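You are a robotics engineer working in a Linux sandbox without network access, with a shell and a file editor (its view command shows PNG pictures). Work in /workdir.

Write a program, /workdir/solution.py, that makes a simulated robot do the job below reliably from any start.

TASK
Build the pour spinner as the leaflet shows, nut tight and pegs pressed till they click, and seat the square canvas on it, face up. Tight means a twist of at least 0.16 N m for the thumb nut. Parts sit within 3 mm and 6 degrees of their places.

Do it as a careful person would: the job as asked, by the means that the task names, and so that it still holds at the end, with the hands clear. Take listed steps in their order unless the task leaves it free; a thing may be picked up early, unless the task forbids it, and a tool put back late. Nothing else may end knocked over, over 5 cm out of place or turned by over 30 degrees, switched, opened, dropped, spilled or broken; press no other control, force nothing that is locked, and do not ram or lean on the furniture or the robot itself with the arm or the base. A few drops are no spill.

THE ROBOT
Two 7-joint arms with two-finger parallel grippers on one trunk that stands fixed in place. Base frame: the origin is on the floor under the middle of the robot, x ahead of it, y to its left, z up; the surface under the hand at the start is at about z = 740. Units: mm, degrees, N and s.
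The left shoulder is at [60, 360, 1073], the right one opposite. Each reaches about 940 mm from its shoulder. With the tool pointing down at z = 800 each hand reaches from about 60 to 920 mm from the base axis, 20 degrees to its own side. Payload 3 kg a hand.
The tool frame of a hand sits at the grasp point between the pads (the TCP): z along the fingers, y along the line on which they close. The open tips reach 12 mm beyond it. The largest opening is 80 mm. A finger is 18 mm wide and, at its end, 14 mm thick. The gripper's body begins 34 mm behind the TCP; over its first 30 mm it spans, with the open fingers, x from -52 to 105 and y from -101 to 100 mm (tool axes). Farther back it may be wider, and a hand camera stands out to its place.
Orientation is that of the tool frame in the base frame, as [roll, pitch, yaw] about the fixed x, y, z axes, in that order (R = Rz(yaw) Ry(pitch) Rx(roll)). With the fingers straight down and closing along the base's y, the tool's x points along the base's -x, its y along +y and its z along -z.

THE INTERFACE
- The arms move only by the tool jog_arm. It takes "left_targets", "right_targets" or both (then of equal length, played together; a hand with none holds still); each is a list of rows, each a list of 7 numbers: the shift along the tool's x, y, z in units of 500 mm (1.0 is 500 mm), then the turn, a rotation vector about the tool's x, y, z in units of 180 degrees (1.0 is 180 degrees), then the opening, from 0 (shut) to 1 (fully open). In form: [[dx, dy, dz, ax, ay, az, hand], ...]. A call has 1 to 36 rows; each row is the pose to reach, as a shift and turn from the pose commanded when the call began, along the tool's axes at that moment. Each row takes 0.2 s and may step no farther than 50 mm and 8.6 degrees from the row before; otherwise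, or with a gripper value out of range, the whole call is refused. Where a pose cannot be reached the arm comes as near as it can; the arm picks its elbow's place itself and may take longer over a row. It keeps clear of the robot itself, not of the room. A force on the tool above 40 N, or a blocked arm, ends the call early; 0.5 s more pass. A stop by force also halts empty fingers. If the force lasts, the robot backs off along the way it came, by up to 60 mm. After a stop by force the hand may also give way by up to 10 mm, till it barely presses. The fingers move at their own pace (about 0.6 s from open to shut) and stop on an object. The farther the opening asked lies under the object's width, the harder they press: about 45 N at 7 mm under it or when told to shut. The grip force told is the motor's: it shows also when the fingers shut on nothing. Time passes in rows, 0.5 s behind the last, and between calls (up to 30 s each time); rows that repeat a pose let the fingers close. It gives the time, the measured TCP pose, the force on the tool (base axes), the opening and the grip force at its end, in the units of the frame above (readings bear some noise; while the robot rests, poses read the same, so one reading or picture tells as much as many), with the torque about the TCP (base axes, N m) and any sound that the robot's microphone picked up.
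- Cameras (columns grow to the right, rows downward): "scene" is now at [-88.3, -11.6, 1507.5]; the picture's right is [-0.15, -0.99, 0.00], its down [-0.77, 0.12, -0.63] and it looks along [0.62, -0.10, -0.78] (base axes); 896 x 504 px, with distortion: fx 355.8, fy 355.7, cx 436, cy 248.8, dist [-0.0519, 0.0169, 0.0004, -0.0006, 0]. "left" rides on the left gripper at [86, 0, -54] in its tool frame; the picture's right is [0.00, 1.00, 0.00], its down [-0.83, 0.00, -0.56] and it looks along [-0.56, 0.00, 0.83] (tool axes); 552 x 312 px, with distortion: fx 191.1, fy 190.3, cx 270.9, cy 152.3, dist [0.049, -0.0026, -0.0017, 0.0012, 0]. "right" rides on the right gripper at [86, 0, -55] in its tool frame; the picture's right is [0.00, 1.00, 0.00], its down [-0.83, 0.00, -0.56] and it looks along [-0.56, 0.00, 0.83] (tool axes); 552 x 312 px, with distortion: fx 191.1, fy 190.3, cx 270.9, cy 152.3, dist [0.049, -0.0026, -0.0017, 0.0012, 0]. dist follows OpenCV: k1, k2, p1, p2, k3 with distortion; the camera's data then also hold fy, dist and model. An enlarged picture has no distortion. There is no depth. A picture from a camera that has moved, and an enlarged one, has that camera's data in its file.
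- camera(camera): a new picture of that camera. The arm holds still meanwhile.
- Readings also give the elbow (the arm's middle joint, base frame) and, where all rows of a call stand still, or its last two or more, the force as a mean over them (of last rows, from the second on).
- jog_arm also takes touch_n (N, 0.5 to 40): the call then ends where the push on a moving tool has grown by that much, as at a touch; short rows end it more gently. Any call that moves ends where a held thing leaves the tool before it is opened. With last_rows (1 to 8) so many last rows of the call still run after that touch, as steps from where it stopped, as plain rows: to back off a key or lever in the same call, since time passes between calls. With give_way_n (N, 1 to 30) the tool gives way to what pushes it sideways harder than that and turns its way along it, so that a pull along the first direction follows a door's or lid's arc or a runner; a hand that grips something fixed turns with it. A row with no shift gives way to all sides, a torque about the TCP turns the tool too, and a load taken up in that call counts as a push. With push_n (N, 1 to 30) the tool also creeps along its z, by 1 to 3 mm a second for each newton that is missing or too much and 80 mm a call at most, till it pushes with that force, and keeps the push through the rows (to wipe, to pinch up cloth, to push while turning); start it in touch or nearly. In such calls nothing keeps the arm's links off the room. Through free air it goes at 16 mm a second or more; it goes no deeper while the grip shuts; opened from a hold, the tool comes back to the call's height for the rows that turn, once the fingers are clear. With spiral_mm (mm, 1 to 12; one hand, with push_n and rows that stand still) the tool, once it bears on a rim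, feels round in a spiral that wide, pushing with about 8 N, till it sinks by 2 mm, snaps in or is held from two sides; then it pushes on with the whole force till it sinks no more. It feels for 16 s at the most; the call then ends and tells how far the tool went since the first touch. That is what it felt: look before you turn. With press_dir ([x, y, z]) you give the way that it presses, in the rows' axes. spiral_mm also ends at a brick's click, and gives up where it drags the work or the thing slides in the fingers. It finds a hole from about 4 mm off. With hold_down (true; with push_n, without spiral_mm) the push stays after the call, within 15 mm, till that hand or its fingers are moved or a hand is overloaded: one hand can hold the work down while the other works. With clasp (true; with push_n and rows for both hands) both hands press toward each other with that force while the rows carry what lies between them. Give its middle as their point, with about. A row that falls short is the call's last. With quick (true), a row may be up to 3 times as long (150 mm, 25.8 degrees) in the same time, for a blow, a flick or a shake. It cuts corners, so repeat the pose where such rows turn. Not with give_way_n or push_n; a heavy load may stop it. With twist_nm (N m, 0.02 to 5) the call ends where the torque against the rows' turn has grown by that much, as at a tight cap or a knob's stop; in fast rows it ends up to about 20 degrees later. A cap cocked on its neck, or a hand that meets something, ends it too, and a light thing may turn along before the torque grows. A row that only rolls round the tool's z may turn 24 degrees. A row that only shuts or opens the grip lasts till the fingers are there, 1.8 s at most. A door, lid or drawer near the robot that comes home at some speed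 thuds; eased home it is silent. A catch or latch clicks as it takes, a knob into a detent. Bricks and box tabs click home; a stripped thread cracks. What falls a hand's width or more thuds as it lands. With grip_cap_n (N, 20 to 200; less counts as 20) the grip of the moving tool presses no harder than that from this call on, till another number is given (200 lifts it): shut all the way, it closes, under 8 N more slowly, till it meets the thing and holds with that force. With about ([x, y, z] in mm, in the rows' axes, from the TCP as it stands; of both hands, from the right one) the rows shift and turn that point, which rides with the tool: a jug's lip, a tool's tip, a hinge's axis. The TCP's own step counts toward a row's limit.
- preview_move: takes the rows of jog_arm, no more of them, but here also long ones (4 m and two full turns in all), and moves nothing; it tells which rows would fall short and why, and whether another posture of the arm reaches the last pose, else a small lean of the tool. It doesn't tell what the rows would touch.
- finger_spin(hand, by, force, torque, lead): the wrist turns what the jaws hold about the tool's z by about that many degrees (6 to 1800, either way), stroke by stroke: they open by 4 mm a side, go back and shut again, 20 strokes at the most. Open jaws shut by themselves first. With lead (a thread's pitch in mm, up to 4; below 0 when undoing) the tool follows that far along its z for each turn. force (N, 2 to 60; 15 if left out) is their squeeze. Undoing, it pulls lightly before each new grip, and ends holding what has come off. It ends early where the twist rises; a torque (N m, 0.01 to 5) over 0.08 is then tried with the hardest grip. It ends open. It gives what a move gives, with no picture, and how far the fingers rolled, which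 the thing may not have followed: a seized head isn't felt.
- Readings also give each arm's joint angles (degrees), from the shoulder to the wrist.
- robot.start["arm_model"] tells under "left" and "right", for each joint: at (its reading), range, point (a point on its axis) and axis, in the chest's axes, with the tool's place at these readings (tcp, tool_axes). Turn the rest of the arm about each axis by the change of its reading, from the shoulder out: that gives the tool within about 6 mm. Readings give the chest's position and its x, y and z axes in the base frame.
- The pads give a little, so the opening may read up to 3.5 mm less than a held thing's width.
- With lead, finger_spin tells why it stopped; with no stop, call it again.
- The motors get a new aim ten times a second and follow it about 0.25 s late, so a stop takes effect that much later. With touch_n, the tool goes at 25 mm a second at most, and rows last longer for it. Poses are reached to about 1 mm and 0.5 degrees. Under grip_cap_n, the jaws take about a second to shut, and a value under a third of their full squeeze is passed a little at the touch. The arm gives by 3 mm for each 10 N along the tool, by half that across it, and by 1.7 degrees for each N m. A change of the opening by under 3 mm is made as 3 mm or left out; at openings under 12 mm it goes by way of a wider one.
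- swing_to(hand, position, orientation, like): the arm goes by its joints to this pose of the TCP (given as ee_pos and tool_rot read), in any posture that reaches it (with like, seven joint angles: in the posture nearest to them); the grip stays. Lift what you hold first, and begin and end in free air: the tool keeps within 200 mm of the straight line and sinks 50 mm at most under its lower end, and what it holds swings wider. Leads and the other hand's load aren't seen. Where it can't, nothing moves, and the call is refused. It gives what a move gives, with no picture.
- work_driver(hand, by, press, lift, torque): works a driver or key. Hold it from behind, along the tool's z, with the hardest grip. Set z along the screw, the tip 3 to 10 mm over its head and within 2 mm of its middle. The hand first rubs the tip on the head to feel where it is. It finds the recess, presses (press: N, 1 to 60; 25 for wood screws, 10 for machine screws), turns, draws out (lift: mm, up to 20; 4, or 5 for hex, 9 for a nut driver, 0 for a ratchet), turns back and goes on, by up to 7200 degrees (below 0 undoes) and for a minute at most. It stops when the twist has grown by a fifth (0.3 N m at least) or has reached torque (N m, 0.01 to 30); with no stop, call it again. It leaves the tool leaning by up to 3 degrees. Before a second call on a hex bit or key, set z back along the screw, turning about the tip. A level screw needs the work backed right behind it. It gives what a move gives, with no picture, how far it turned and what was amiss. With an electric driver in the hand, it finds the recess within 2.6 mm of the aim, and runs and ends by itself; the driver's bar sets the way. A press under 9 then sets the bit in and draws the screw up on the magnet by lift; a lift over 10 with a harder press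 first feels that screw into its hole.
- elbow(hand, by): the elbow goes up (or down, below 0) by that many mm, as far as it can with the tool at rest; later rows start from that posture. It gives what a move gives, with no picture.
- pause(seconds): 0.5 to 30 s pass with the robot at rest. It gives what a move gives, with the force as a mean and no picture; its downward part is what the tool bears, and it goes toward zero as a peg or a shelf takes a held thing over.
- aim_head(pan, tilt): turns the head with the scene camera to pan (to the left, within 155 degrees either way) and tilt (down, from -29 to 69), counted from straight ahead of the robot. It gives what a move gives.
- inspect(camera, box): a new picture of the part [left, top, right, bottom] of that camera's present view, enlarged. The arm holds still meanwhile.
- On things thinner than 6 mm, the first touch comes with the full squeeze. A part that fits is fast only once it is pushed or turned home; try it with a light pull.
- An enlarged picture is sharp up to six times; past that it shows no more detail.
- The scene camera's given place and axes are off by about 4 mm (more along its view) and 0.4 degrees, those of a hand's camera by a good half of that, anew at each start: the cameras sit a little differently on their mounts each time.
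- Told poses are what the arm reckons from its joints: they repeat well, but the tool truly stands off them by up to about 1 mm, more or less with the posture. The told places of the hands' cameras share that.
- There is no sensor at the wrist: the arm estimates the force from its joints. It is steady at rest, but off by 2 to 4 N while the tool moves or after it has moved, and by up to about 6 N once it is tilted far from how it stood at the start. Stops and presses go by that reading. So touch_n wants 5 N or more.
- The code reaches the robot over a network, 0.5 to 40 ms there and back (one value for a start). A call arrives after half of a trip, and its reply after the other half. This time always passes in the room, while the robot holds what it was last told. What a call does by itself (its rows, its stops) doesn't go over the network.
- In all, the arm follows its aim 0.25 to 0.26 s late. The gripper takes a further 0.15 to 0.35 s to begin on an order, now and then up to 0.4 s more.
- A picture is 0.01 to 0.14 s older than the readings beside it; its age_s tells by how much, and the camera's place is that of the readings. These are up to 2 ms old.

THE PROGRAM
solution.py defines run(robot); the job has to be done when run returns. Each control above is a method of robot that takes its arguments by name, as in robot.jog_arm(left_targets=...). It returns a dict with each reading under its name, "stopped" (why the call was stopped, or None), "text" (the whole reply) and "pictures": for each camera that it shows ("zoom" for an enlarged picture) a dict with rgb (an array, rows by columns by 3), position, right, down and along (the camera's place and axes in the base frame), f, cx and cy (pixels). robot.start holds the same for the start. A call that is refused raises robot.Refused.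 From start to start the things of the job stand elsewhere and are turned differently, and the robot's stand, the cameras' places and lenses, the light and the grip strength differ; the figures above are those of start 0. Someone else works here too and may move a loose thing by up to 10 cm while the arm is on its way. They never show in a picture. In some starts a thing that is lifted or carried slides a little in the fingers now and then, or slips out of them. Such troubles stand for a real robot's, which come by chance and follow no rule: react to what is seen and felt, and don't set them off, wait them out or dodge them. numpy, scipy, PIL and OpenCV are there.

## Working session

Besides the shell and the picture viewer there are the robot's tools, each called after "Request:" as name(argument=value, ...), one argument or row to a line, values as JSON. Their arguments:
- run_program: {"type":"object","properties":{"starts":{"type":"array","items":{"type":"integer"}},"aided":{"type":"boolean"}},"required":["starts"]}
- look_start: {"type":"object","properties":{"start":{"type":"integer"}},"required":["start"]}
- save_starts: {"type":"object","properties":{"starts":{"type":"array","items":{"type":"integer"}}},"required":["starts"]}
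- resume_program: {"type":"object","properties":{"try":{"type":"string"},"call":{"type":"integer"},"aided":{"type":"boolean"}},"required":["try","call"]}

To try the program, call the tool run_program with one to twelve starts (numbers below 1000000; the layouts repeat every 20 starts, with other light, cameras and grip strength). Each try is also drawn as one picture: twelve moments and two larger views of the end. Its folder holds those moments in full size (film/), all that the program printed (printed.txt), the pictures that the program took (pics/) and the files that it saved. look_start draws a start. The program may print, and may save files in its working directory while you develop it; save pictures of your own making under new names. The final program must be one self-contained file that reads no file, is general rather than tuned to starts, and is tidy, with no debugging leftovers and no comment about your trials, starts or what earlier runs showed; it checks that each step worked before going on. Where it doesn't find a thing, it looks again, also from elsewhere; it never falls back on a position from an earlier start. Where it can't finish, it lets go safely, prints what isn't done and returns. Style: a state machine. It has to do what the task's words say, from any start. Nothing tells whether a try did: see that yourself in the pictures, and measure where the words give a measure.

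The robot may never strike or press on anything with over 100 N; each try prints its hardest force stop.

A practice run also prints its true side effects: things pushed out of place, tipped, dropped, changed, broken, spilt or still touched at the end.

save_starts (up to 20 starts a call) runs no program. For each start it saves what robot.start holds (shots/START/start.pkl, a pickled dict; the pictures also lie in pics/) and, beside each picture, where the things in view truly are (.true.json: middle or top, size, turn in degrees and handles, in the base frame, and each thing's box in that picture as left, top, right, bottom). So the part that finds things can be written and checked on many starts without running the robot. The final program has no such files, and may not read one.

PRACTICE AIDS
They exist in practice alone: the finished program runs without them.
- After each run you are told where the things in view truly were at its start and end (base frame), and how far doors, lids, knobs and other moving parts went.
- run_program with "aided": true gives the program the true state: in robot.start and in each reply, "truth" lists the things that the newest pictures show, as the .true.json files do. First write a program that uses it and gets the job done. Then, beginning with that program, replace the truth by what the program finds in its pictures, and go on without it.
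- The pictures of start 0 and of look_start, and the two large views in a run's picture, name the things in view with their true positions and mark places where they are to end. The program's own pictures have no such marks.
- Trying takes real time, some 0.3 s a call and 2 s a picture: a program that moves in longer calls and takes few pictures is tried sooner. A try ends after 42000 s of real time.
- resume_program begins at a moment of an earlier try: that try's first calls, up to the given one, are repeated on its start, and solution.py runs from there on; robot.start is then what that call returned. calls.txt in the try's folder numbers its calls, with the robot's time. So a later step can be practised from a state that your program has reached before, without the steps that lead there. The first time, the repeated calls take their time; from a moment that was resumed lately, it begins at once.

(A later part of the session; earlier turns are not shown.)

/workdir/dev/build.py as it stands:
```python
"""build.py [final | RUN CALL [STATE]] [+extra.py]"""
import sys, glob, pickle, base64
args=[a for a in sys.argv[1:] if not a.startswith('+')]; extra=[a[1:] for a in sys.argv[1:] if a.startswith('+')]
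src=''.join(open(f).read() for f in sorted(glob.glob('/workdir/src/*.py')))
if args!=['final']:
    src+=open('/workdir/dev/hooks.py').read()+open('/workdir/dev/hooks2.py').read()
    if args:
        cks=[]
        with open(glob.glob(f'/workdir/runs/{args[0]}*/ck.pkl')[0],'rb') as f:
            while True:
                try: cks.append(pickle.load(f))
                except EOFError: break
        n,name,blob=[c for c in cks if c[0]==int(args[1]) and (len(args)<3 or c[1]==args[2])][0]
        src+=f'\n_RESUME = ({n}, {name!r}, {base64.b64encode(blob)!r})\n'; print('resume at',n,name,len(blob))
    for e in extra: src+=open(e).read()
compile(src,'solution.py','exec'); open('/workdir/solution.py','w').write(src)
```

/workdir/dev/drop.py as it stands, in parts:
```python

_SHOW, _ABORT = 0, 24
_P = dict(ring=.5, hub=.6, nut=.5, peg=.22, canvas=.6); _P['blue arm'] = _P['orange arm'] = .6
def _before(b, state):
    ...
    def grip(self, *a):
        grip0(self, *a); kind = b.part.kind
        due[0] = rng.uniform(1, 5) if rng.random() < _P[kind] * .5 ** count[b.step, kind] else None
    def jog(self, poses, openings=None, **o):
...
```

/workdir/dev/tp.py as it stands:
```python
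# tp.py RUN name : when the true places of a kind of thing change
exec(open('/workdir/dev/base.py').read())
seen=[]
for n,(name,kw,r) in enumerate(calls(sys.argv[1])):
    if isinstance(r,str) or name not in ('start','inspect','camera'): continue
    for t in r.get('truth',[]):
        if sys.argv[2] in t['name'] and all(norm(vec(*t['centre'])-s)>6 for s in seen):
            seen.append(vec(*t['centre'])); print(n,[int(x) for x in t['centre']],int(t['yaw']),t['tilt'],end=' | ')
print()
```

```bash
cd /workdir
sed -e "s/^_P = .*/_P = dict.fromkeys(STEPS, 0.0); _P['canvas'] = 1.0/" -e "s/\.5 \*\* count/.2 ** count/" -e "s/_SHOW, _ABORT = 0, 24/_SHOW, _ABORT = 4, 10/" dev/drop.py > dev/dropc.py; head -5 dev/dropc.py; python3 dev/build.py +dev/dropc.py; cat dev/sl.py; for r in 017 019 021; do python3 dev/sl.py $r; done 2>&1 | tail -50
```

```text
_SHOW, _ABORT = 4, 10
_P = dict.fromkeys(STEPS, 0.0); _P['canvas'] = 1.0
def _before(b, state):
    rng = np.random.default_rng(int(np.asarray(b.robot.start['pictures']['scene']['rgb']).sum()) if 'scene' in b.robot.start.get('pictures', {}) else globals().get('_SEED', 1))
import sys,glob,re,numpy as np
for run in sys.argv[1:]:
  for d in sorted(glob.glob(f'/workdir/runs/{run}*')):
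    L=open(d+'/dev.txt').read().split('\n'); T={int(l.split()[0]):l for l in open(d+'/trace.txt')}
    for i,l in enumerate(L):
        m=re.match(r'\[(\d+)\] TROUBLE the part slipped',l)
        if not m: continue
        n=int(m[1]); g=[x for x in L[:i] if '== grasp' in x or '== take_canvas' in x][-1]; k=int(g[1:g.index(']')])+3
        pos=lambda k:np.array(eval(re.findall(r'\[([-\d., ]+)\]',T[k])[0]))
        kind=re.search(r'== \w+ ([a-z ]+)',g)[1].strip()
        nx=next((x for x in L[i:] if '== grasp' in x),'')
        print(d[-7:],n,kind,'dt',round(float(T[n].split()[1])-float(T[k].split()[1]),1),'from',pos(k).round(),'at',pos(n).round(),re.findall(r'\] ([\d.]+ [\d.]+) \[',T[n]),re.findall(r'row \d+',T[n]),'->',nx[nx.find('[',2):][:60])
start20 226 peg dt 3.0 from [434.  32. 753.] at [523. -15. 850.] ['0.0 18.2'] ['row 7'] -> [361.62 -31.8  751.77] rv[ 86.4  56.4 -86.4]
start22 74 peg dt 1.3 from [ 497. -117.  757.] at [ 497. -117.  812.] ['0.0 29.5'] ['row 3'] -> [606.83  93.28 740.19] rv[0.  0.  2.6]
start23 55 hub dt 1.3 from [ 412. -372.  756.] at [ 413. -371.  811.] ['39.7 0.0'] ['row 3'] -> [ 411.91 -378.35  740.86] rv[-0.  -0.  63.4]
start23 287 peg dt 1.4 from [528.  84. 758.] at [528.  83. 813.] ['0.0 18.7'] ['row 3'] -> [432.88  45.17 752.91] rv[ 113.1   25.7 -113.1]
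start23 321 peg dt 1.2 from [455.   4. 755.] at [454.   3. 810.] ['0.0 20.7'] ['row 3'] -> [445.74  24.59 753.11] rv[-74.   66.1  74. ]
start25 117 nut dt 2.5 from [593.  78. 754.] at [614.  40. 822.] ['0.0 17.2'] ['row 4'] -> [629.97  42.54 754.26] rv[-102.2   40.2  102.2]
start25 133 nut dt 3.6 from [623.  50. 757.] at [508.  35. 799.] ['0.0 20.5'] ['row 8'] -> [578.77  32.63 739.93] rv[-0.  0. -0.]
start25 200 peg dt 4.1 from [426.  32. 754.] at [668. -44. 845.] ['0.0 19.7'] ['row 13'] -> [624.55 -27.22 739.89] rv[0. 0. 0.]
start25 264 peg dt 2.7 from [474. -11. 754.] at [517. -26. 822.] ['0.0 20.6'] ['row 6'] -> [497.88 -18.71 739.91] rv[0. 0. 0.]
start26 350 peg dt 4.8 from [421.  46. 756.] at [420.  46. 788.] ['0.0 22.1'] ['row 13'] -> [440.72 -55.66 739.12] rv[-0.  0.  0.]
start28 168 nut dt 4.5 from [586. 219. 756.] at [460.  84. 802.] ['0.0 15.8'] ['row 14'] -> [485.67 113.13 740.39] rv[-0.  0.  0.]
start28 422 peg dt 2.4 from [420.  42. 755.] at [468.  36. 833.] ['0.0 18.9'] ['row 4'] -> [429.33  43.79 740.4 ] rv[-0.  0.  0.]
start22 316 peg dt 2.4 from [417.  44. 755.] at [471.  13. 852.] ['0.0 28.7'] ['row 5'] -> [456.74  53.9  752.17] rv[-32.3  85.7  32.3]
start28 202 peg dt 1.3 from [400. -61. 754.] at [400. -61. 810.] ['0.0 17.0'] ['row 3'] -> [294.92 -49.69 752.55] rv[ 27.3  87.  -27.3]
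start28 357 peg dt 3.8 from [666. 136. 755.] at [468.  64. 807.] ['0.0 19.1'] ['row 11'] -> [449.99 114.29 763.39] rv[ 63.3 125.5 -24.3]
start43 391 peg dt 4.2 from [ 479. -135.  755.] at [470. -66. 817.] ['0.0 18.1'] ['row 13'] -> [559.37  34.14 752.06] rv[-79.   62.4  79. ]
start60 38 ring dt 4.9 from [392. 100. 755.] at [611. -90. 859.] ['0.0 31.8'] ['row 16'] -> [515.03  -6.56 741.13] rv[-0.  0.  0.]
```

Request:
run_program(
  starts=[82,83,84,85,86,87,88,89,100,101,102,103],
  aided=true,
)

```text
start 82: the program ran to its end; ended at 1390 s after 691 calls; force stops 0; side effects: none; picture: runs/025_start82/film.png
truly, at the start (base frame, mm): thrust ring middle [456.0, 34.0, 746.0], turned 75.0 degrees; slotted hub middle [367.0, -168.0, 754.0], turned -87.0 degrees; blue spinner arm middle [606.0, 94.0, 753.0], turned 3.0 degrees; orange spinner arm middle [719.0, 148.0, 753.0], turned 0.0 degrees; square canvas middle [592.0, -260.0, 783.0], turned -87.0 degrees; thumb nut middle [587.0, 217.0, 747.0], turned 114.0 degrees; canvas peg middle [437.0, 129.0, 752.0], turned 66.0 degrees; canvas peg middle [495.0, 174.0, 752.0], turned 74.0 degrees; canvas peg middle [401.0, 26.0, 752.0], turned -34.0 degrees; canvas peg middle [501.0, -120.0, 752.0], turned 132.0 degrees; long whisk middle [635.0, 283.0, 841.0], turned -90.0 degrees; red-tipped battery middle [635.0, 335.0, 771.0], turned -90.0 degrees; whisk holder middle [635.0, 330.0, 814.0], turned -90.0 degrees; red-tipped battery middle [635.0, 380.0, 771.0], turned -90.0 degrees; battery cap middle [510.0, 285.0, 752.0], turned -90.0 degrees; canvas rest middle [592.0, -260.0, 757.0], turned -87.0 degrees
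truly, at the end (base frame, mm): slotted hub middle [610.0, -39.0, 790.0], turned -139.0 degrees; blue spinner arm middle [610.0, -40.0, 805.0], turned 132.0 degrees; orange spinner arm middle [610.0, -40.0, 805.0], turned -139.0 degrees; square canvas middle [610.0, -40.0, 837.0], turned -93.0 degrees; canvas peg middle [669.0, -104.0, 823.0], turned 106.0 degrees; canvas peg middle [676.0, 18.0, 823.0], turned 58.0 degrees; canvas peg middle [544.0, -97.0, 823.0], turned -135.0 degrees; canvas peg middle [551.0, 25.0, 823.0], turned 143.0 degrees; green mixing beaker middle [510.0, 370.0, 779.0], turned -90.0 degrees; mixer stand base middle [595.0, 524.0, 764.0], turned -90.0 degrees; mixer arm middle [485.0, 684.0, 750.0], turned -90.0 degrees; long whisk middle [635.0, 283.0, 841.0], turned -90.0 degrees; battery cap middle [510.0, 285.0, 752.0], turned -90.0 degrees; red-tipped battery middle [635.0, 380.0, 771.0], turned -90.0 degrees; red-tipped battery middle [635.0, 335.0, 771.0], turned -90.0 degrees; whisk holder middle [635.0, 330.0, 814.0], turned -90.0 degrees
[228] offer peg: the part slipped out of the fingers
[382] seat_canvas canvas: the part slipped out of the fingers
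[424] take_canvas canvas: the hand met something at the canvas
steps done 10 cpu 434

start 83: the program ran to its end; ended at 956 s after 505 calls; force stops 0; side effects: none; picture: runs/025_start83/film.png
truly, at the start (base frame, mm): thrust ring middle [725.0, -84.0, 746.0], turned -39.0 degrees; slotted hub middle [412.0, -371.0, 754.0], turned 147.0 degrees; blue spinner arm middle [597.0, -10.0, 753.0], turned 11.0 degrees; orange spinner arm middle [701.0, 78.0, 753.0], turned -165.0 degrees; square canvas middle [606.0, -396.0, 783.0], turned -69.0 degrees; thumb nut middle [448.0, -39.0, 747.0], turned -128.0 degrees; canvas peg middle [527.0, 84.0, 752.0], turned 8.0 degrees; canvas peg middle [432.0, 81.0, 752.0], turned -125.0 degrees; canvas peg middle [484.0, -135.0, 752.0], turned 180.0 degrees; canvas peg middle [498.0, -201.0, 752.0], turned -71.0 degrees; long whisk middle [635.0, 183.0, 841.0], turned -90.0 degrees; red-tipped battery middle [635.0, 235.0, 771.0], turned -90.0 degrees; whisk holder middle [635.0, 230.0, 814.0], turned -90.0 degrees; red-tipped battery middle [635.0, 280.0, 771.0], turned -90.0 degrees; battery cap middle [510.0, 185.0, 752.0], turned -90.0 degrees; green mixing beaker middle [510.0, 270.0, 779.0], turned -90.0 degrees
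truly, at the end (base frame, mm): blue spinner arm middle [611.0, -141.0, 805.0], turned -45.0 degrees; orange spinner arm middle [610.0, -141.0, 805.0], turned -136.0 degrees; square canvas middle [611.0, -140.0, 837.0], turned -91.0 degrees; mixer arm middle [485.0, 584.0, 750.0], turned -90.0 degrees; mixer stand base middle [595.0, 425.0, 764.0], turned -90.0 degrees; green mixing beaker middle [510.0, 270.0, 779.0], turned -90.0 degrees; canvas rest middle [606.0, -396.0, 757.0], turned -69.0 degrees; red-tipped battery middle [635.0, 280.0, 771.0], turned -90.0 degrees
[295] grasp peg: the part slipped out of the fingers
[418] seat_canvas canvas: the part slipped out of the fingers
steps done 10 cpu 132

start 84: the program ran to its end; ended at 1188 s after 597 calls; force stops 0; side effects: none; picture: runs/025_start84/film.png
truly, at the start (base frame, mm): thrust ring middle [442.0, 115.0, 746.0], turned 33.0 degrees; slotted hub middle [359.0, -206.0, 754.0], turned -105.0 degrees; blue spinner arm middle [632.0, 27.0, 753.0], turned -5.0 degrees; orange spinner arm middle [622.0, 101.0, 753.0], turned -2.0 degrees; square canvas middle [686.0, -299.0, 783.0], turned -95.0 degrees; thumb nut middle [716.0, 155.0, 747.0], turned 29.0 degrees; canvas peg middle [539.0, -130.0, 752.0], turned -29.0 degrees; canvas peg middle [413.0, -64.0, 752.0], turned -69.0 degrees; canvas peg middle [555.0, -220.0, 752.0], turned 72.0 degrees; canvas peg middle [521.0, -49.0, 752.0], turned -16.0 degrees; long whisk middle [685.0, 233.0, 841.0], turned -90.0 degrees; battery cap middle [560.0, 235.0, 752.0], turned -90.0 degrees; green mixing beaker middle [560.0, 320.0, 779.0], turned -90.0 degrees; red-tipped battery middle [685.0, 285.0, 771.0], turned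 -90.0 degrees; whisk holder middle [685.0, 280.0, 814.0], turned -90.0 degrees; canvas rest middle [686.0, -299.0, 757.0], turned -95.0 degrees
truly, at the end (base frame, mm): slotted hub middle [660.0, -90.0, 790.0], turned -135.0 degrees; blue spinner arm middle [660.0, -90.0, 805.0], turned 135.0 degrees; orange spinner arm middle [660.0, -90.0, 805.0], turned 44.0 degrees; square canvas middle [694.0, -271.0, 783.0], turned -94.0 degrees; thumb nut middle [660.0, -90.0, 817.0], turned 91.0 degrees; canvas peg middle [722.0, -29.0, 823.0], turned -137.0 degrees; canvas peg middle [598.0, -28.0, 823.0], turned -51.0 degrees; canvas peg middle [722.0, -153.0, 823.0], turned 112.0 degrees; canvas peg middle [597.0, -152.0, 823.0], turned -139.0 degrees; mixer arm middle [535.0, 634.0, 750.0], turned -90.0 degrees; green mixing beaker middle [560.0, 320.0, 779.0], turned -90.0 degrees; mixer stand base middle [645.0, 475.0, 764.0], turned -90.0 degrees; battery cap middle [560.0, 235.0, 752.0], turned -90.0 degrees
[356] seat_canvas canvas: the part slipped out of the fingers
[433] seat_canvas canvas: the part slipped out of the fingers
Not fitted: canvas. Last trouble: the hand cannot get at a canvas.
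steps done 9 cpu 314

start 85: the program ran to its end; ended at 865 s after 449 calls; force stops 0; side effects: none; picture: runs/025_start85/film.png
truly, at the start (base frame, mm): thrust ring middle [513.0, 107.0, 746.0], turned -169.0 degrees; slotted hub middle [436.0, -265.0, 754.0], turned -165.0 degrees; blue spinner arm middle [686.0, 3.0, 753.0], turned -3.0 degrees; orange spinner arm middle [740.0, 90.0, 753.0], turned 2.0 degrees; square canvas middle [712.0, -378.0, 783.0], turned -120.0 degrees; thumb nut middle [594.0, 78.0, 747.0], turned 9.0 degrees; canvas peg middle [498.0, -124.0, 752.0], turned 50.0 degrees; canvas peg middle [522.0, -208.0, 752.0], turned 88.0 degrees; canvas peg middle [490.0, -54.0, 752.0], turned 15.0 degrees; canvas peg middle [551.0, -81.0, 752.0], turned -4.0 degrees; battery cap middle [610.0, 185.0, 752.0], turned -90.0 degrees; green mixing beaker middle [610.0, 270.0, 779.0], turned -90.0 degrees; long whisk middle [735.0, 183.0, 841.0], turned -90.0 degrees; red-tipped battery middle [735.0, 235.0, 771.0], turned -90.0 degrees; whisk holder middle [735.0, 230.0, 814.0], turned -90.0 degrees; red-tipped battery middle [735.0, 280.0, 771.0], turned -90.0 degrees
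truly, at the end (base frame, mm): blue spinner arm middle [710.0, -141.0, 805.0], turned 135.0 degrees; orange spinner arm middle [710.0, -141.0, 805.0], turned -136.0 degrees; square canvas middle [710.0, -141.0, 837.0], turned -91.0 degrees; mixer arm middle [585.0, 584.0, 750.0], turned -90.0 degrees; green mixing beaker middle [610.0, 270.0, 779.0], turned -90.0 degrees; mixer stand base middle [695.0, 424.0, 764.0], turned -90.0 degrees
[366] seat_canvas canvas: the part slipped out of the fingers
steps done 10 cpu 128

start 86: the program ran to its end; ended at 1365 s after 709 calls; force stops 0; side effects: none; picture: runs/025_start86/film.png
truly, at the start (base frame, mm): thrust ring middle [491.0, 193.0, 746.0], turned 173.0 degrees; slotted hub middle [478.0, -109.0, 754.0], turned 28.0 degrees; blue spinner arm middle [621.0, 106.0, 753.0], turned 6.0 degrees; orange spinner arm middle [344.0, -21.0, 753.0], turned 64.0 degrees; square canvas middle [590.0, -284.0, 783.0], turned -89.0 degrees; thumb nut middle [737.0, -23.0, 747.0], turned 27.0 degrees; canvas peg middle [448.0, 104.0, 752.0], turned 17.0 degrees; canvas peg middle [605.0, 180.0, 752.0], turned -99.0 degrees; canvas peg middle [602.0, 57.0, 752.0], turned 180.0 degrees; canvas peg middle [453.0, -312.0, 752.0], turned 132.0 degrees; long whisk middle [635.0, 283.0, 841.0], turned -90.0 degrees; battery cap middle [510.0, 285.0, 752.0], turned -90.0 degrees; green mixing beaker middle [510.0, 370.0, 779.0], turned -90.0 degrees; red-tipped battery middle [635.0, 335.0, 771.0], turned -90.0 degrees; whisk holder middle [635.0, 330.0, 814.0], turned -90.0 degrees; red-tipped battery middle [635.0, 380.0, 771.0], turned -90.0 degrees
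truly, at the end (base frame, mm): slotted hub middle [610.0, -39.0, 790.0], turned 45.0 degrees; blue spinner arm middle [610.0, -39.0, 805.0], turned -45.0 degrees; orange spinner arm middle [610.0, -39.0, 805.0], turned 45.0 degrees; square canvas middle [610.0, -40.0, 837.0], turned 180.0 degrees; thumb nut middle [610.0, -40.0, 817.0], turned 179.0 degrees; canvas peg middle [672.0, 23.0, 823.0], turned 121.0 degrees; canvas peg middle [548.0, -101.0, 823.0], turned 58.0 degrees; canvas peg middle [549.0, 23.0, 823.0], turned 101.0 degrees; canvas peg middle [672.0, -102.0, 823.0], turned 107.0 degrees; green mixing beaker middle [510.0, 370.0, 779.0], turned -90.0 degrees; mixer stand base middle [595.0, 524.0, 764.0], turned -90.0 degrees; mixer arm middle [485.0, 684.0, 750.0], turned -90.0 degrees; long whisk middle [635.0, 283.0, 841.0], turned -90.0 degrees; battery cap middle [510.0, 285.0, 752.0], turned -90.0 degrees; red-tipped battery middle [635.0, 380.0, 771.0], turned -90.0 degrees; red-tipped battery middle [635.0, 335.0, 771.0], turned -90.0 degrees
[57] offer hub: the part slipped out of the fingers
[158] grasp nut: the part slipped out of the fingers
[207] grasp peg: the part slipped out of the fingers
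steps done 10 cpu 318

start 87: the program ran to its end; ended at 1516 s after 804 calls; force stops 0; side effects: none; picture: runs/025_start87/film.png
truly, at the start (base frame, mm): thrust ring middle [393.0, -126.0, 746.0], turned 87.0 degrees; slotted hub middle [426.0, 4.0, 754.0], turned 142.0 degrees; blue spinner arm middle [628.0, 9.0, 753.0], turned -4.0 degrees; orange spinner arm middle [684.0, 97.0, 753.0], turned 6.0 degrees; square canvas middle [625.0, -398.0, 783.0], turned -74.0 degrees; thumb nut middle [667.0, -254.0, 747.0], turned 140.0 degrees; canvas peg middle [452.0, -199.0, 752.0], turned 43.0 degrees; canvas peg middle [336.0, 41.0, 752.0], turned 83.0 degrees; canvas peg middle [530.0, -288.0, 752.0], turned 151.0 degrees; canvas peg middle [386.0, -210.0, 752.0], turned -160.0 degrees; long whisk middle [635.0, 183.0, 841.0], turned -90.0 degrees; battery cap middle [510.0, 185.0, 752.0], turned -90.0 degrees; green mixing beaker middle [510.0, 270.0, 779.0], turned -90.0 degrees; canvas rest middle [625.0, -398.0, 757.0], turned -74.0 degrees; whisk holder middle [635.0, 230.0, 814.0], turned -90.0 degrees; red-tipped battery middle [635.0, 235.0, 771.0], turned -90.0 degrees
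truly, at the end (base frame, mm): slotted hub middle [611.0, -140.0, 790.0], turned 43.0 degrees; blue spinner arm middle [611.0, -140.0, 805.0], turned -136.0 degrees; orange spinner arm middle [611.0, -140.0, 805.0], turned -46.0 degrees; square canvas middle [611.0, -140.0, 837.0], turned 179.0 degrees; thumb nut middle [610.0, -140.0, 817.0], turned -134.0 degrees; canvas peg middle [550.0, -77.0, 823.0], turned 10.0 degrees; canvas peg middle [548.0, -201.0, 823.0], turned 64.0 degrees; canvas peg middle [674.0, -79.0, 823.0], turned 45.0 degrees; mixer arm middle [485.0, 584.0, 750.0], turned -90.0 degrees; mixer stand base middle [595.0, 425.0, 764.0], turned -90.0 degrees; green mixing beaker middle [510.0, 270.0, 779.0], turned -90.0 degrees; canvas rest middle [626.0, -402.0, 757.0], turned -74.0 degrees; red-tipped battery middle [635.0, 280.0, 771.0], turned -90.0 degrees
[38] offer ring: the part slipped out of the fingers
[334] offer peg: the part slipped out of the fingers
[586] seat_canvas canvas: the part slipped out of the fingers
steps done 10 cpu 317

start 88: the program ran to its end; ended at 946 s after 479 calls; force stops 0; side effects: none; picture: runs/025_start88/film.png
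truly, at the start (base frame, mm): thrust ring middle [728.0, -16.0, 746.0], turned 30.0 degrees; slotted hub middle [368.0, -46.0, 754.0], turned -113.0 degrees; blue spinner arm middle [617.0, 84.0, 753.0], turned -4.0 degrees; orange spinner arm middle [421.0, 117.0, 753.0], turned 110.0 degrees; square canvas middle [602.0, -269.0, 783.0], turned -112.0 degrees; thumb nut middle [586.0, 219.0, 747.0], turned -123.0 degrees; canvas peg middle [435.0, -103.0, 752.0], turned -89.0 degrees; canvas peg middle [665.0, 139.0, 752.0], turned -74.0 degrees; canvas peg middle [708.0, -108.0, 752.0], turned -90.0 degrees; canvas peg middle [487.0, -81.0, 752.0], turned -35.0 degrees; long whisk middle [635.0, 283.0, 841.0], turned -90.0 degrees; canvas rest middle [602.0, -269.0, 757.0], turned -112.0 degrees; spinner base middle [610.0, -40.0, 780.0], turned -90.0 degrees; whisk holder middle [635.0, 330.0, 814.0], turned -90.0 degrees; red-tipped battery middle [635.0, 335.0, 771.0], turned -90.0 degrees; spinner leaflet middle [877.0, -20.0, 873.0], turned -89.0 degrees
truly, at the end (base frame, mm): blue spinner arm middle [610.0, -41.0, 805.0], turned 135.0 degrees; orange spinner arm middle [610.0, -41.0, 805.0], turned 45.0 degrees; square canvas middle [610.0, -40.0, 837.0], turned -90.0 degrees; canvas peg middle [673.0, -102.0, 823.0], turned 127.0 degrees; canvas peg middle [548.0, -102.0, 823.0], turned 64.0 degrees; green mixing beaker middle [510.0, 370.0, 779.0], turned -90.0 degrees; mixer stand base middle [595.0, 525.0, 764.0], turned -90.0 degrees; mixer arm middle [485.0, 684.0, 750.0], turned -90.0 degrees; long whisk middle [635.0, 283.0, 841.0], turned -90.0 degrees; battery cap middle [510.0, 285.0, 752.0], turned -90.0 degrees; red-tipped battery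 middle [635.0, 380.0, 771.0], turned -90.0 degrees; red-tipped battery middle [635.0, 335.0, 771.0], turned -90.0 degrees; whisk holder middle [635.0, 330.0, 814.0], turned -90.0 degrees; canvas rest middle [602.0, -269.0, 757.0], turned -112.0 degrees
[392] seat_canvas canvas: the part slipped out of the fingers
steps done 10 cpu 122

start 89: the program ran to its end; ended at 902 s after 453 calls; force stops 0; side effects: none; picture: runs/025_start89/film.png
truly, at the start (base frame, mm): thrust ring middle [485.0, -205.0, 746.0], turned -84.0 degrees; slotted hub middle [486.0, 1.0, 754.0], turned -72.0 degrees; blue spinner arm middle [570.0, 98.0, 753.0], turned 3.0 degrees; orange spinner arm middle [629.0, 197.0, 753.0], turned -1.0 degrees; square canvas middle [624.0, -311.0, 783.0], turned -70.0 degrees; thumb nut middle [406.0, 107.0, 747.0], turned -178.0 degrees; canvas peg middle [364.0, 52.0, 752.0], turned -39.0 degrees; canvas peg middle [382.0, 162.0, 752.0], turned 150.0 degrees; canvas peg middle [549.0, -160.0, 752.0], turned -76.0 degrees; canvas peg middle [488.0, -93.0, 752.0], turned -72.0 degrees; canvas rest middle [624.0, -311.0, 757.0], turned -70.0 degrees; long whisk middle [635.0, 283.0, 841.0], turned -90.0 degrees; spinner base middle [610.0, -40.0, 780.0], turned -90.0 degrees; battery cap middle [510.0, 285.0, 752.0], turned -90.0 degrees; green mixing beaker middle [510.0, 370.0, 779.0], turned -90.0 degrees; whisk holder middle [635.0, 330.0, 814.0], turned -90.0 degrees
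truly, at the end (base frame, mm): thrust ring middle [610.0, -40.0, 770.0], turned -16.0 degrees; slotted hub middle [610.0, -39.0, 790.0], turned -48.0 degrees; blue spinner arm middle [611.0, -39.0, 805.0], turned 132.0 degrees; orange spinner arm middle [610.0, -39.0, 805.0], turned -139.0 degrees; square canvas middle [611.0, -40.0, 837.0], turned 176.0 degrees; canvas peg middle [552.0, 26.0, 823.0], turned -48.0 degrees; canvas peg middle [544.0, -97.0, 823.0], turned 55.0 degrees; canvas peg middle [676.0, 19.0, 823.0], turned -114.0 degrees; canvas peg middle [669.0, -105.0, 823.0], turned -148.0 degrees; green mixing beaker middle [510.0, 370.0, 779.0], turned -90.0 degrees; mixer stand base middle [595.0, 524.0, 764.0], turned -90.0 degrees; mixer arm middle [485.0, 684.0, 750.0], turned -90.0 degrees; long whisk middle [635.0, 283.0, 841.0], turned -90.0 degrees; battery cap middle [510.0, 285.0, 752.0], turned -90.0 degrees; red-tipped battery middle [635.0, 380.0, 771.0], turned -90.0 degrees; red-tipped battery middle [635.0, 335.0, 771.0], turned -90.0 degrees
[350] seat_canvas canvas: the part slipped out of the fingers
[354] recover canvas: the right arm did not get through: out of reach
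steps done 10 cpu 136

start 100: the program ran to its end; ended at 1161 s after 595 calls; force stops 0; side effects: none; picture: runs/025_start100/film.png
truly, at the start (base frame, mm): thrust ring middle [392.0, 100.0, 746.0], turned 77.0 degrees; slotted hub middle [373.0, -226.0, 754.0], turned 141.0 degrees; blue spinner arm middle [567.0, 65.0, 753.0], turned -1.0 degrees; orange spinner arm middle [630.0, 115.0, 753.0], turned 3.0 degrees; square canvas middle [630.0, -332.0, 783.0], turned -93.0 degrees; thumb nut middle [488.0, -221.0, 747.0], turned -94.0 degrees; canvas peg middle [662.0, 168.0, 752.0], turned 112.0 degrees; canvas peg middle [356.0, -45.0, 752.0], turned 66.0 degrees; canvas peg middle [722.0, -133.0, 752.0], turned -120.0 degrees; canvas peg middle [461.0, -343.0, 752.0], turned 35.0 degrees; long whisk middle [635.0, 233.0, 841.0], turned -90.0 degrees; red-tipped battery middle [635.0, 285.0, 771.0], turned -90.0 degrees; battery cap middle [510.0, 235.0, 752.0], turned -90.0 degrees; green mixing beaker middle [510.0, 320.0, 779.0], turned -90.0 degrees; whisk holder middle [635.0, 280.0, 814.0], turned -90.0 degrees; red-tipped battery middle [635.0, 330.0, 771.0], turned -90.0 degrees
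truly, at the end (base frame, mm): blue spinner arm middle [610.0, -91.0, 805.0], turned 135.0 degrees; orange spinner arm middle [610.0, -91.0, 805.0], turned -135.0 degrees; square canvas middle [610.0, -91.0, 837.0], turned -90.0 degrees; canvas peg middle [547.0, -153.0, 823.0], turned 124.0 degrees; mixer arm middle [485.0, 634.0, 750.0], turned -90.0 degrees; green mixing beaker middle [510.0, 320.0, 779.0], turned -90.0 degrees; mixer stand base middle [595.0, 474.0, 764.0], turned -90.0 degrees; long whisk middle [635.0, 233.0, 841.0], turned -90.0 degrees; red-tipped battery middle [635.0, 330.0, 771.0], turned -90.0 degrees; canvas rest middle [630.0, -332.0, 757.0], turned -93.0 degrees; battery cap middle [510.0, 235.0, 752.0], turned -90.0 degrees; red-tipped battery middle [635.0, 285.0, 771.0], turned -90.0 degrees
[132] grasp nut: the part slipped out of the fingers
[337] set_down peg: the part slipped out of the fingers
[426] seat_canvas canvas: the part slipped out of the fingers
steps done 10 cpu 195

start 101: the program ran to its end; ended at 814 s after 410 calls; force stops 0; side effects: none; picture: runs/025_start101/film.png
truly, at the start (base frame, mm): thrust ring middle [426.0, -182.0, 746.0], turned -27.0 degrees; slotted hub middle [499.0, -421.0, 754.0], turned -130.0 degrees; blue spinner arm middle [608.0, 3.0, 753.0], turned 3.0 degrees; orange spinner arm middle [568.0, 78.0, 753.0], turned 4.0 degrees; square canvas middle [647.0, -412.0, 783.0], turned -89.0 degrees; thumb nut middle [393.0, -326.0, 747.0], turned 157.0 degrees; canvas peg middle [444.0, -33.0, 752.0], turned 119.0 degrees; canvas peg middle [350.0, 16.0, 752.0], turned 69.0 degrees; canvas peg middle [617.0, -282.0, 752.0], turned 164.0 degrees; canvas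 peg middle [495.0, -263.0, 752.0], turned -26.0 degrees; long whisk middle [635.0, 183.0, 841.0], turned -90.0 degrees; canvas rest middle [647.0, -412.0, 757.0], turned -89.0 degrees; battery cap middle [510.0, 185.0, 752.0], turned -90.0 degrees; whisk holder middle [635.0, 230.0, 814.0], turned -90.0 degrees; red-tipped battery middle [635.0, 235.0, 771.0], turned -90.0 degrees; spinner base middle [610.0, -140.0, 780.0], turned -90.0 degrees
truly, at the end (base frame, mm): blue spinner arm middle [610.0, -140.0, 805.0], turned -45.0 degrees; orange spinner arm middle [609.0, -140.0, 805.0], turned -135.0 degrees; square canvas middle [610.0, -139.0, 837.0], turned -90.0 degrees; mixer arm middle [485.0, 584.0, 750.0], turned -90.0 degrees; mixer stand base middle [595.0, 425.0, 764.0], turned -90.0 degrees; green mixing beaker middle [510.0, 270.0, 779.0], turned -90.0 degrees; canvas rest middle [647.0, -412.0, 757.0], turned -89.0 degrees; red-tipped battery middle [635.0, 280.0, 771.0], turned -90.0 degrees
[366] seat_canvas canvas: the part slipped out of the fingers
steps done 10 cpu 115

start 102: the program ran to its end; ended at 1090 s after 571 calls; force stops 0; side effects: none; picture: runs/025_start102/film.png
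truly, at the start (base frame, mm): thrust ring middle [456.0, 34.0, 746.0], turned 75.0 degrees; slotted hub middle [367.0, -168.0, 754.0], turned -87.0 degrees; blue spinner arm middle [606.0, 94.0, 753.0], turned 3.0 degrees; orange spinner arm middle [719.0, 148.0, 753.0], turned 0.0 degrees; square canvas middle [592.0, -260.0, 783.0], turned -87.0 degrees; thumb nut middle [587.0, 218.0, 747.0], turned 114.0 degrees; canvas peg middle [437.0, 129.0, 752.0], turned 66.0 degrees; canvas peg middle [495.0, 174.0, 752.0], turned 74.0 degrees; canvas peg middle [401.0, 26.0, 752.0], turned -34.0 degrees; canvas peg middle [501.0, -120.0, 752.0], turned 132.0 degrees; long whisk middle [635.0, 283.0, 841.0], turned -90.0 degrees; red-tipped battery middle [635.0, 335.0, 771.0], turned -90.0 degrees; whisk holder middle [635.0, 330.0, 814.0], turned -90.0 degrees; red-tipped battery middle [635.0, 380.0, 771.0], turned -90.0 degrees; canvas rest middle [592.0, -260.0, 757.0], turned -87.0 degrees; green mixing beaker middle [510.0, 370.0, 779.0], turned -90.0 degrees
truly, at the end (base frame, mm): slotted hub middle [611.0, -40.0, 790.0], turned -135.0 degrees; blue spinner arm middle [610.0, -40.0, 805.0], turned 135.0 degrees; orange spinner arm middle [611.0, -40.0, 805.0], turned -135.0 degrees; square canvas middle [595.0, -292.0, 783.0], turned -86.0 degrees; thumb nut middle [610.0, -40.0, 817.0], turned 140.0 degrees; canvas peg middle [549.0, -102.0, 823.0], turned 30.0 degrees; canvas peg middle [548.0, 22.0, 823.0], turned 135.0 degrees; canvas peg middle [673.0, 22.0, 823.0], turned -135.0 degrees; canvas peg middle [534.0, -201.0, 752.0], turned -84.0 degrees; green mixing beaker middle [510.0, 370.0, 779.0], turned -90.0 degrees; mixer stand base middle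 [595.0, 525.0, 764.0], turned -90.0 degrees; mixer arm middle [485.0, 684.0, 750.0], turned -90.0 degrees; long whisk middle [635.0, 283.0, 841.0], turned -90.0 degrees; battery cap middle [510.0, 285.0, 752.0], turned -90.0 degrees; red-tipped battery middle [635.0, 380.0, 771.0], turned -90.0 degrees; red-tipped battery middle [635.0, 335.0, 771.0], turned -90.0 degrees
Not fitted: peg, canvas. Last trouble: the hand cannot get at a peg.
steps done 8 cpu 101

start 103: the program ran to its end; ended at 1168 s after 585 calls; force stops 0; side effects: none; picture: runs/025_start103/film.png
truly, at the start (base frame, mm): thrust ring middle [725.0, -84.0, 746.0], turned -39.0 degrees; slotted hub middle [412.0, -371.0, 754.0], turned 147.0 degrees; blue spinner arm middle [597.0, -10.0, 753.0], turned 11.0 degrees; orange spinner arm middle [701.0, 78.0, 753.0], turned -165.0 degrees; square canvas middle [606.0, -396.0, 783.0], turned -69.0 degrees; thumb nut middle [448.0, -39.0, 747.0], turned -128.0 degrees; canvas peg middle [527.0, 84.0, 752.0], turned 8.0 degrees; canvas peg middle [432.0, 81.0, 752.0], turned -125.0 degrees; canvas peg middle [484.0, -135.0, 752.0], turned 180.0 degrees; canvas peg middle [498.0, -201.0, 752.0], turned -71.0 degrees; long whisk middle [635.0, 183.0, 841.0], turned -90.0 degrees; red-tipped battery middle [635.0, 235.0, 771.0], turned -90.0 degrees; canvas rest middle [606.0, -396.0, 757.0], turned -69.0 degrees; whisk holder middle [635.0, 230.0, 814.0], turned -90.0 degrees; green mixing beaker middle [510.0, 270.0, 779.0], turned -90.0 degrees; battery cap middle [510.0, 185.0, 752.0], turned -90.0 degrees
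truly, at the end (base frame, mm): slotted hub middle [610.0, -139.0, 790.0], turned -136.0 degrees; blue spinner arm middle [611.0, -140.0, 805.0], turned 134.0 degrees; orange spinner arm middle [610.0, -140.0, 805.0], turned -136.0 degrees; square canvas middle [610.0, -140.0, 837.0], turned 179.0 degrees; thumb nut middle [610.0, -140.0, 817.0], turned -22.0 degrees; canvas peg middle [547.0, -201.0, 823.0], turned 42.0 degrees; canvas peg middle [672.0, -203.0, 823.0], turned 120.0 degrees; canvas peg middle [549.0, -77.0, 823.0], turned 121.0 degrees; mixer arm middle [485.0, 584.0, 750.0], turned -90.0 degrees; mixer stand base middle [595.0, 425.0, 764.0], turned -90.0 degrees; green mixing beaker middle [510.0, 270.0, 779.0], turned -90.0 degrees; canvas rest middle [608.0, -399.0, 757.0], turned -69.0 degrees; red-tipped battery middle [635.0, 280.0, 771.0], turned -90.0 degrees
[170] grasp peg: the part slipped out of the fingers
[408] seat_canvas canvas: the part slipped out of the fingers
[456] set_down canvas: the part slipped out of the fingers
steps done 10 cpu 222
```

```bash
cd /workdir; grep -n "==" runs/025_start102/dev.txt | sed -E 's/ +/ /g' | cut -c1-110 | grep -v -E "insert|let_go|check|offer|next_step" | head -90; python3 dev/tp.py 025_start102 peg;  python3 dev/tp.py 025_start102 "square canvas"
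```

```text
1:[0] == survey 
20:[30] == approach ring [454.7 32.02 741.63] rv[-0. -0. 0.]
25:[33] == grasp ring [457.29 33.37 741.48] rv[-0. 0. 0.]
37:[47] == approach hub [ 364.88 -170.75 741.62] rv[-0. -0. 2.9]
42:[50] == grasp hub [ 367.58 -168.62 740.98] rv[-0. -0. 2.9]
54:[65] == approach peg [ 489.38 -111.09 753.63] rv[ 37.3 84.3 -37.3]
58:[68] == search peg 
70:[88] == approach peg [ 557.96 -176.87 753.63] rv[ 32.7 85.6 -32.7]
72:[88] == examine peg 
79:[103] == search peg 
93:[123] == examine peg 
101:[138] == examine peg 
108:[155] == examine peg 
115:[172] == examine peg 
122:[189] == examine peg 
133:[206] == approach peg [ 573.63 -190.85 753.17] rv[-29.6 -86.3 -31.1]
135:[206] == make_room peg 
138:[214] == review peg 
143:[221] == search peg 
157:[239] == examine peg 
168:[254] == approach peg [ 558.01 -178.21 753.16] rv[ 37.8 82.7 -22.7]
170:[254] == make_room peg 
172:[262] == review peg 
177:[269] == search peg 
184:[273] == approach peg [ 517.93 -204.89 753.63] rv[-4.5 89.9 4.5]
186:[273] == examine peg 
200:[288] == approach peg [ 519.86 -203.85 752.87] rv[-58.4 73.8 -49.5]
202:[288] == make_room peg 
206:[288] == approach blue arm [605.23 93.23 741.63] rv[ 0. -0. 3.]
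211:[291] == grasp blue arm [606.79 93.93 741.54] rv[ 0. -0. 3.1]
225:[312] == approach orange arm [720.53 148.56 741.63] rv[ 0. -0. -0.2]
230:[316] == grasp orange arm [720.76 148.23 741.55] rv[ 0. -0. -0.2]
244:[335] == approach nut [586.45 217.47 741.63] rv[-0. -0. -0.]
249:[338] == grasp nut [588.25 217.28 741.59] rv[-0. -0. 0.]
250:[342] == set_down nut 
253:[347] == approach nut [335.98 104.38 741.63] rv[ 0. 0. -5.]
258:[350] == grasp nut [336.22 103.66 741.56] rv[-0. -0. 0.]
266:[363] == screw_down nut 
275:[374] == approach peg [410.7 15.99 753.63] rv[-108.6 32.1 108.6]
280:[377] == grasp peg [412.89 18.1 753.55] rv[-108.2 32.6 108.2]
281:[381] == set_down peg 
287:[386] == approach peg [343.94 96.01 741.63] rv[ 0. 0. 139.8]
292:[389] == grasp peg [341.72 96.01 741.55] rv[ -0. -0. 139.8]
302:[404] == press_home peg 
310:[418] == approach peg [497.75 187.12 753.63] rv[ 80.4 61.3 -80.4]
315:[421] == grasp peg [500.17 187.27 753.38] rv[ 81. 60.9 -81. ]
316:[425] == set_down peg 
321:[430] == approach peg [410.77 31.94 741.63] rv[ 0. 0. -59.7]
326:[433] == grasp peg [412.6 29.96 741.47] rv[ 0. -0. -0.]
336:[447] == press_home peg 
343:[460] == approach peg [441.05 141.28 753.63] rv[ 85.7 57. -85.7]
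348:[463] == grasp peg [443.99 142.06 753.46] rv[ 86.3 56.4 -86.3]
349:[467] == set_down peg 
353:[472] == approach peg [417.93 46.33 741.63] rv[ 0. 0. -79.8]
358:[475] == grasp peg [419.07 44.51 741.55] rv[ 0. 0. -79.8]
368:[491] == press_home peg 
374:[505] == approach peg [ 519.86 -203.85 752.87] rv[-58.4 73.8 -49.5]
376:[505] == make_room peg 
378:[505] == search peg 
382:[510] == approach peg [ 517.84 -205.1 753.63] rv[-5.2 89.9 5.2]
384:[510] == examine peg 
398:[525] == approach peg [ 519.87 -203.76 752.82] rv[-23. 87.4 -13.1]
400:[525] == make_room peg 
402:[525] == search peg 
406:[531] == approach peg [ 518. -204.99 753.63] rv[-4.8 89.9 4.8]
408:[531] == examine peg 
422:[546] == approach peg [ 519.97 -203.68 753.04] rv[-64.2 70.1 -55.6]
424:[546] == make_room peg 
426:[546] == search peg 
430:[552] == approach peg [ 517.97 -204.89 753.63] rv[-4.7 89.9 4.7]
432:[552] == examine peg 
446:[567] == approach peg [ 519.88 -203.67 752.84] rv[-5. 90. 5.]
448:[567] == make_room peg 
450:[567] == finish peg 
0 [437, 129, 752] 66 90 | 0 [495, 174, 752] 74 90 | 0 [401, 26, 752] -34 90 | 0 [501, -120, 752] 132 90 | 68 [568, -186, 752] -129 90 | 267 [534, -201, 752] -84 90 | 389 [341, 96, 754] -41 0 | 396 [673, 23, 855] -136 0 | 418 [672, 22, 822] -135 0 | 433 [412, 30, 754] 119 0 | 440 [547, 22, 855] 135 0 | 460 [548, 22, 823] 135 0 | 475 [418, 45, 754] 100 0 | 482 [550, -104, 855] 30 0 | 505 [549, -102, 823] 30 1 | 
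0 [592, -260, 783] -87 0 | 219 [595, -292, 783] -86 0 | 
```

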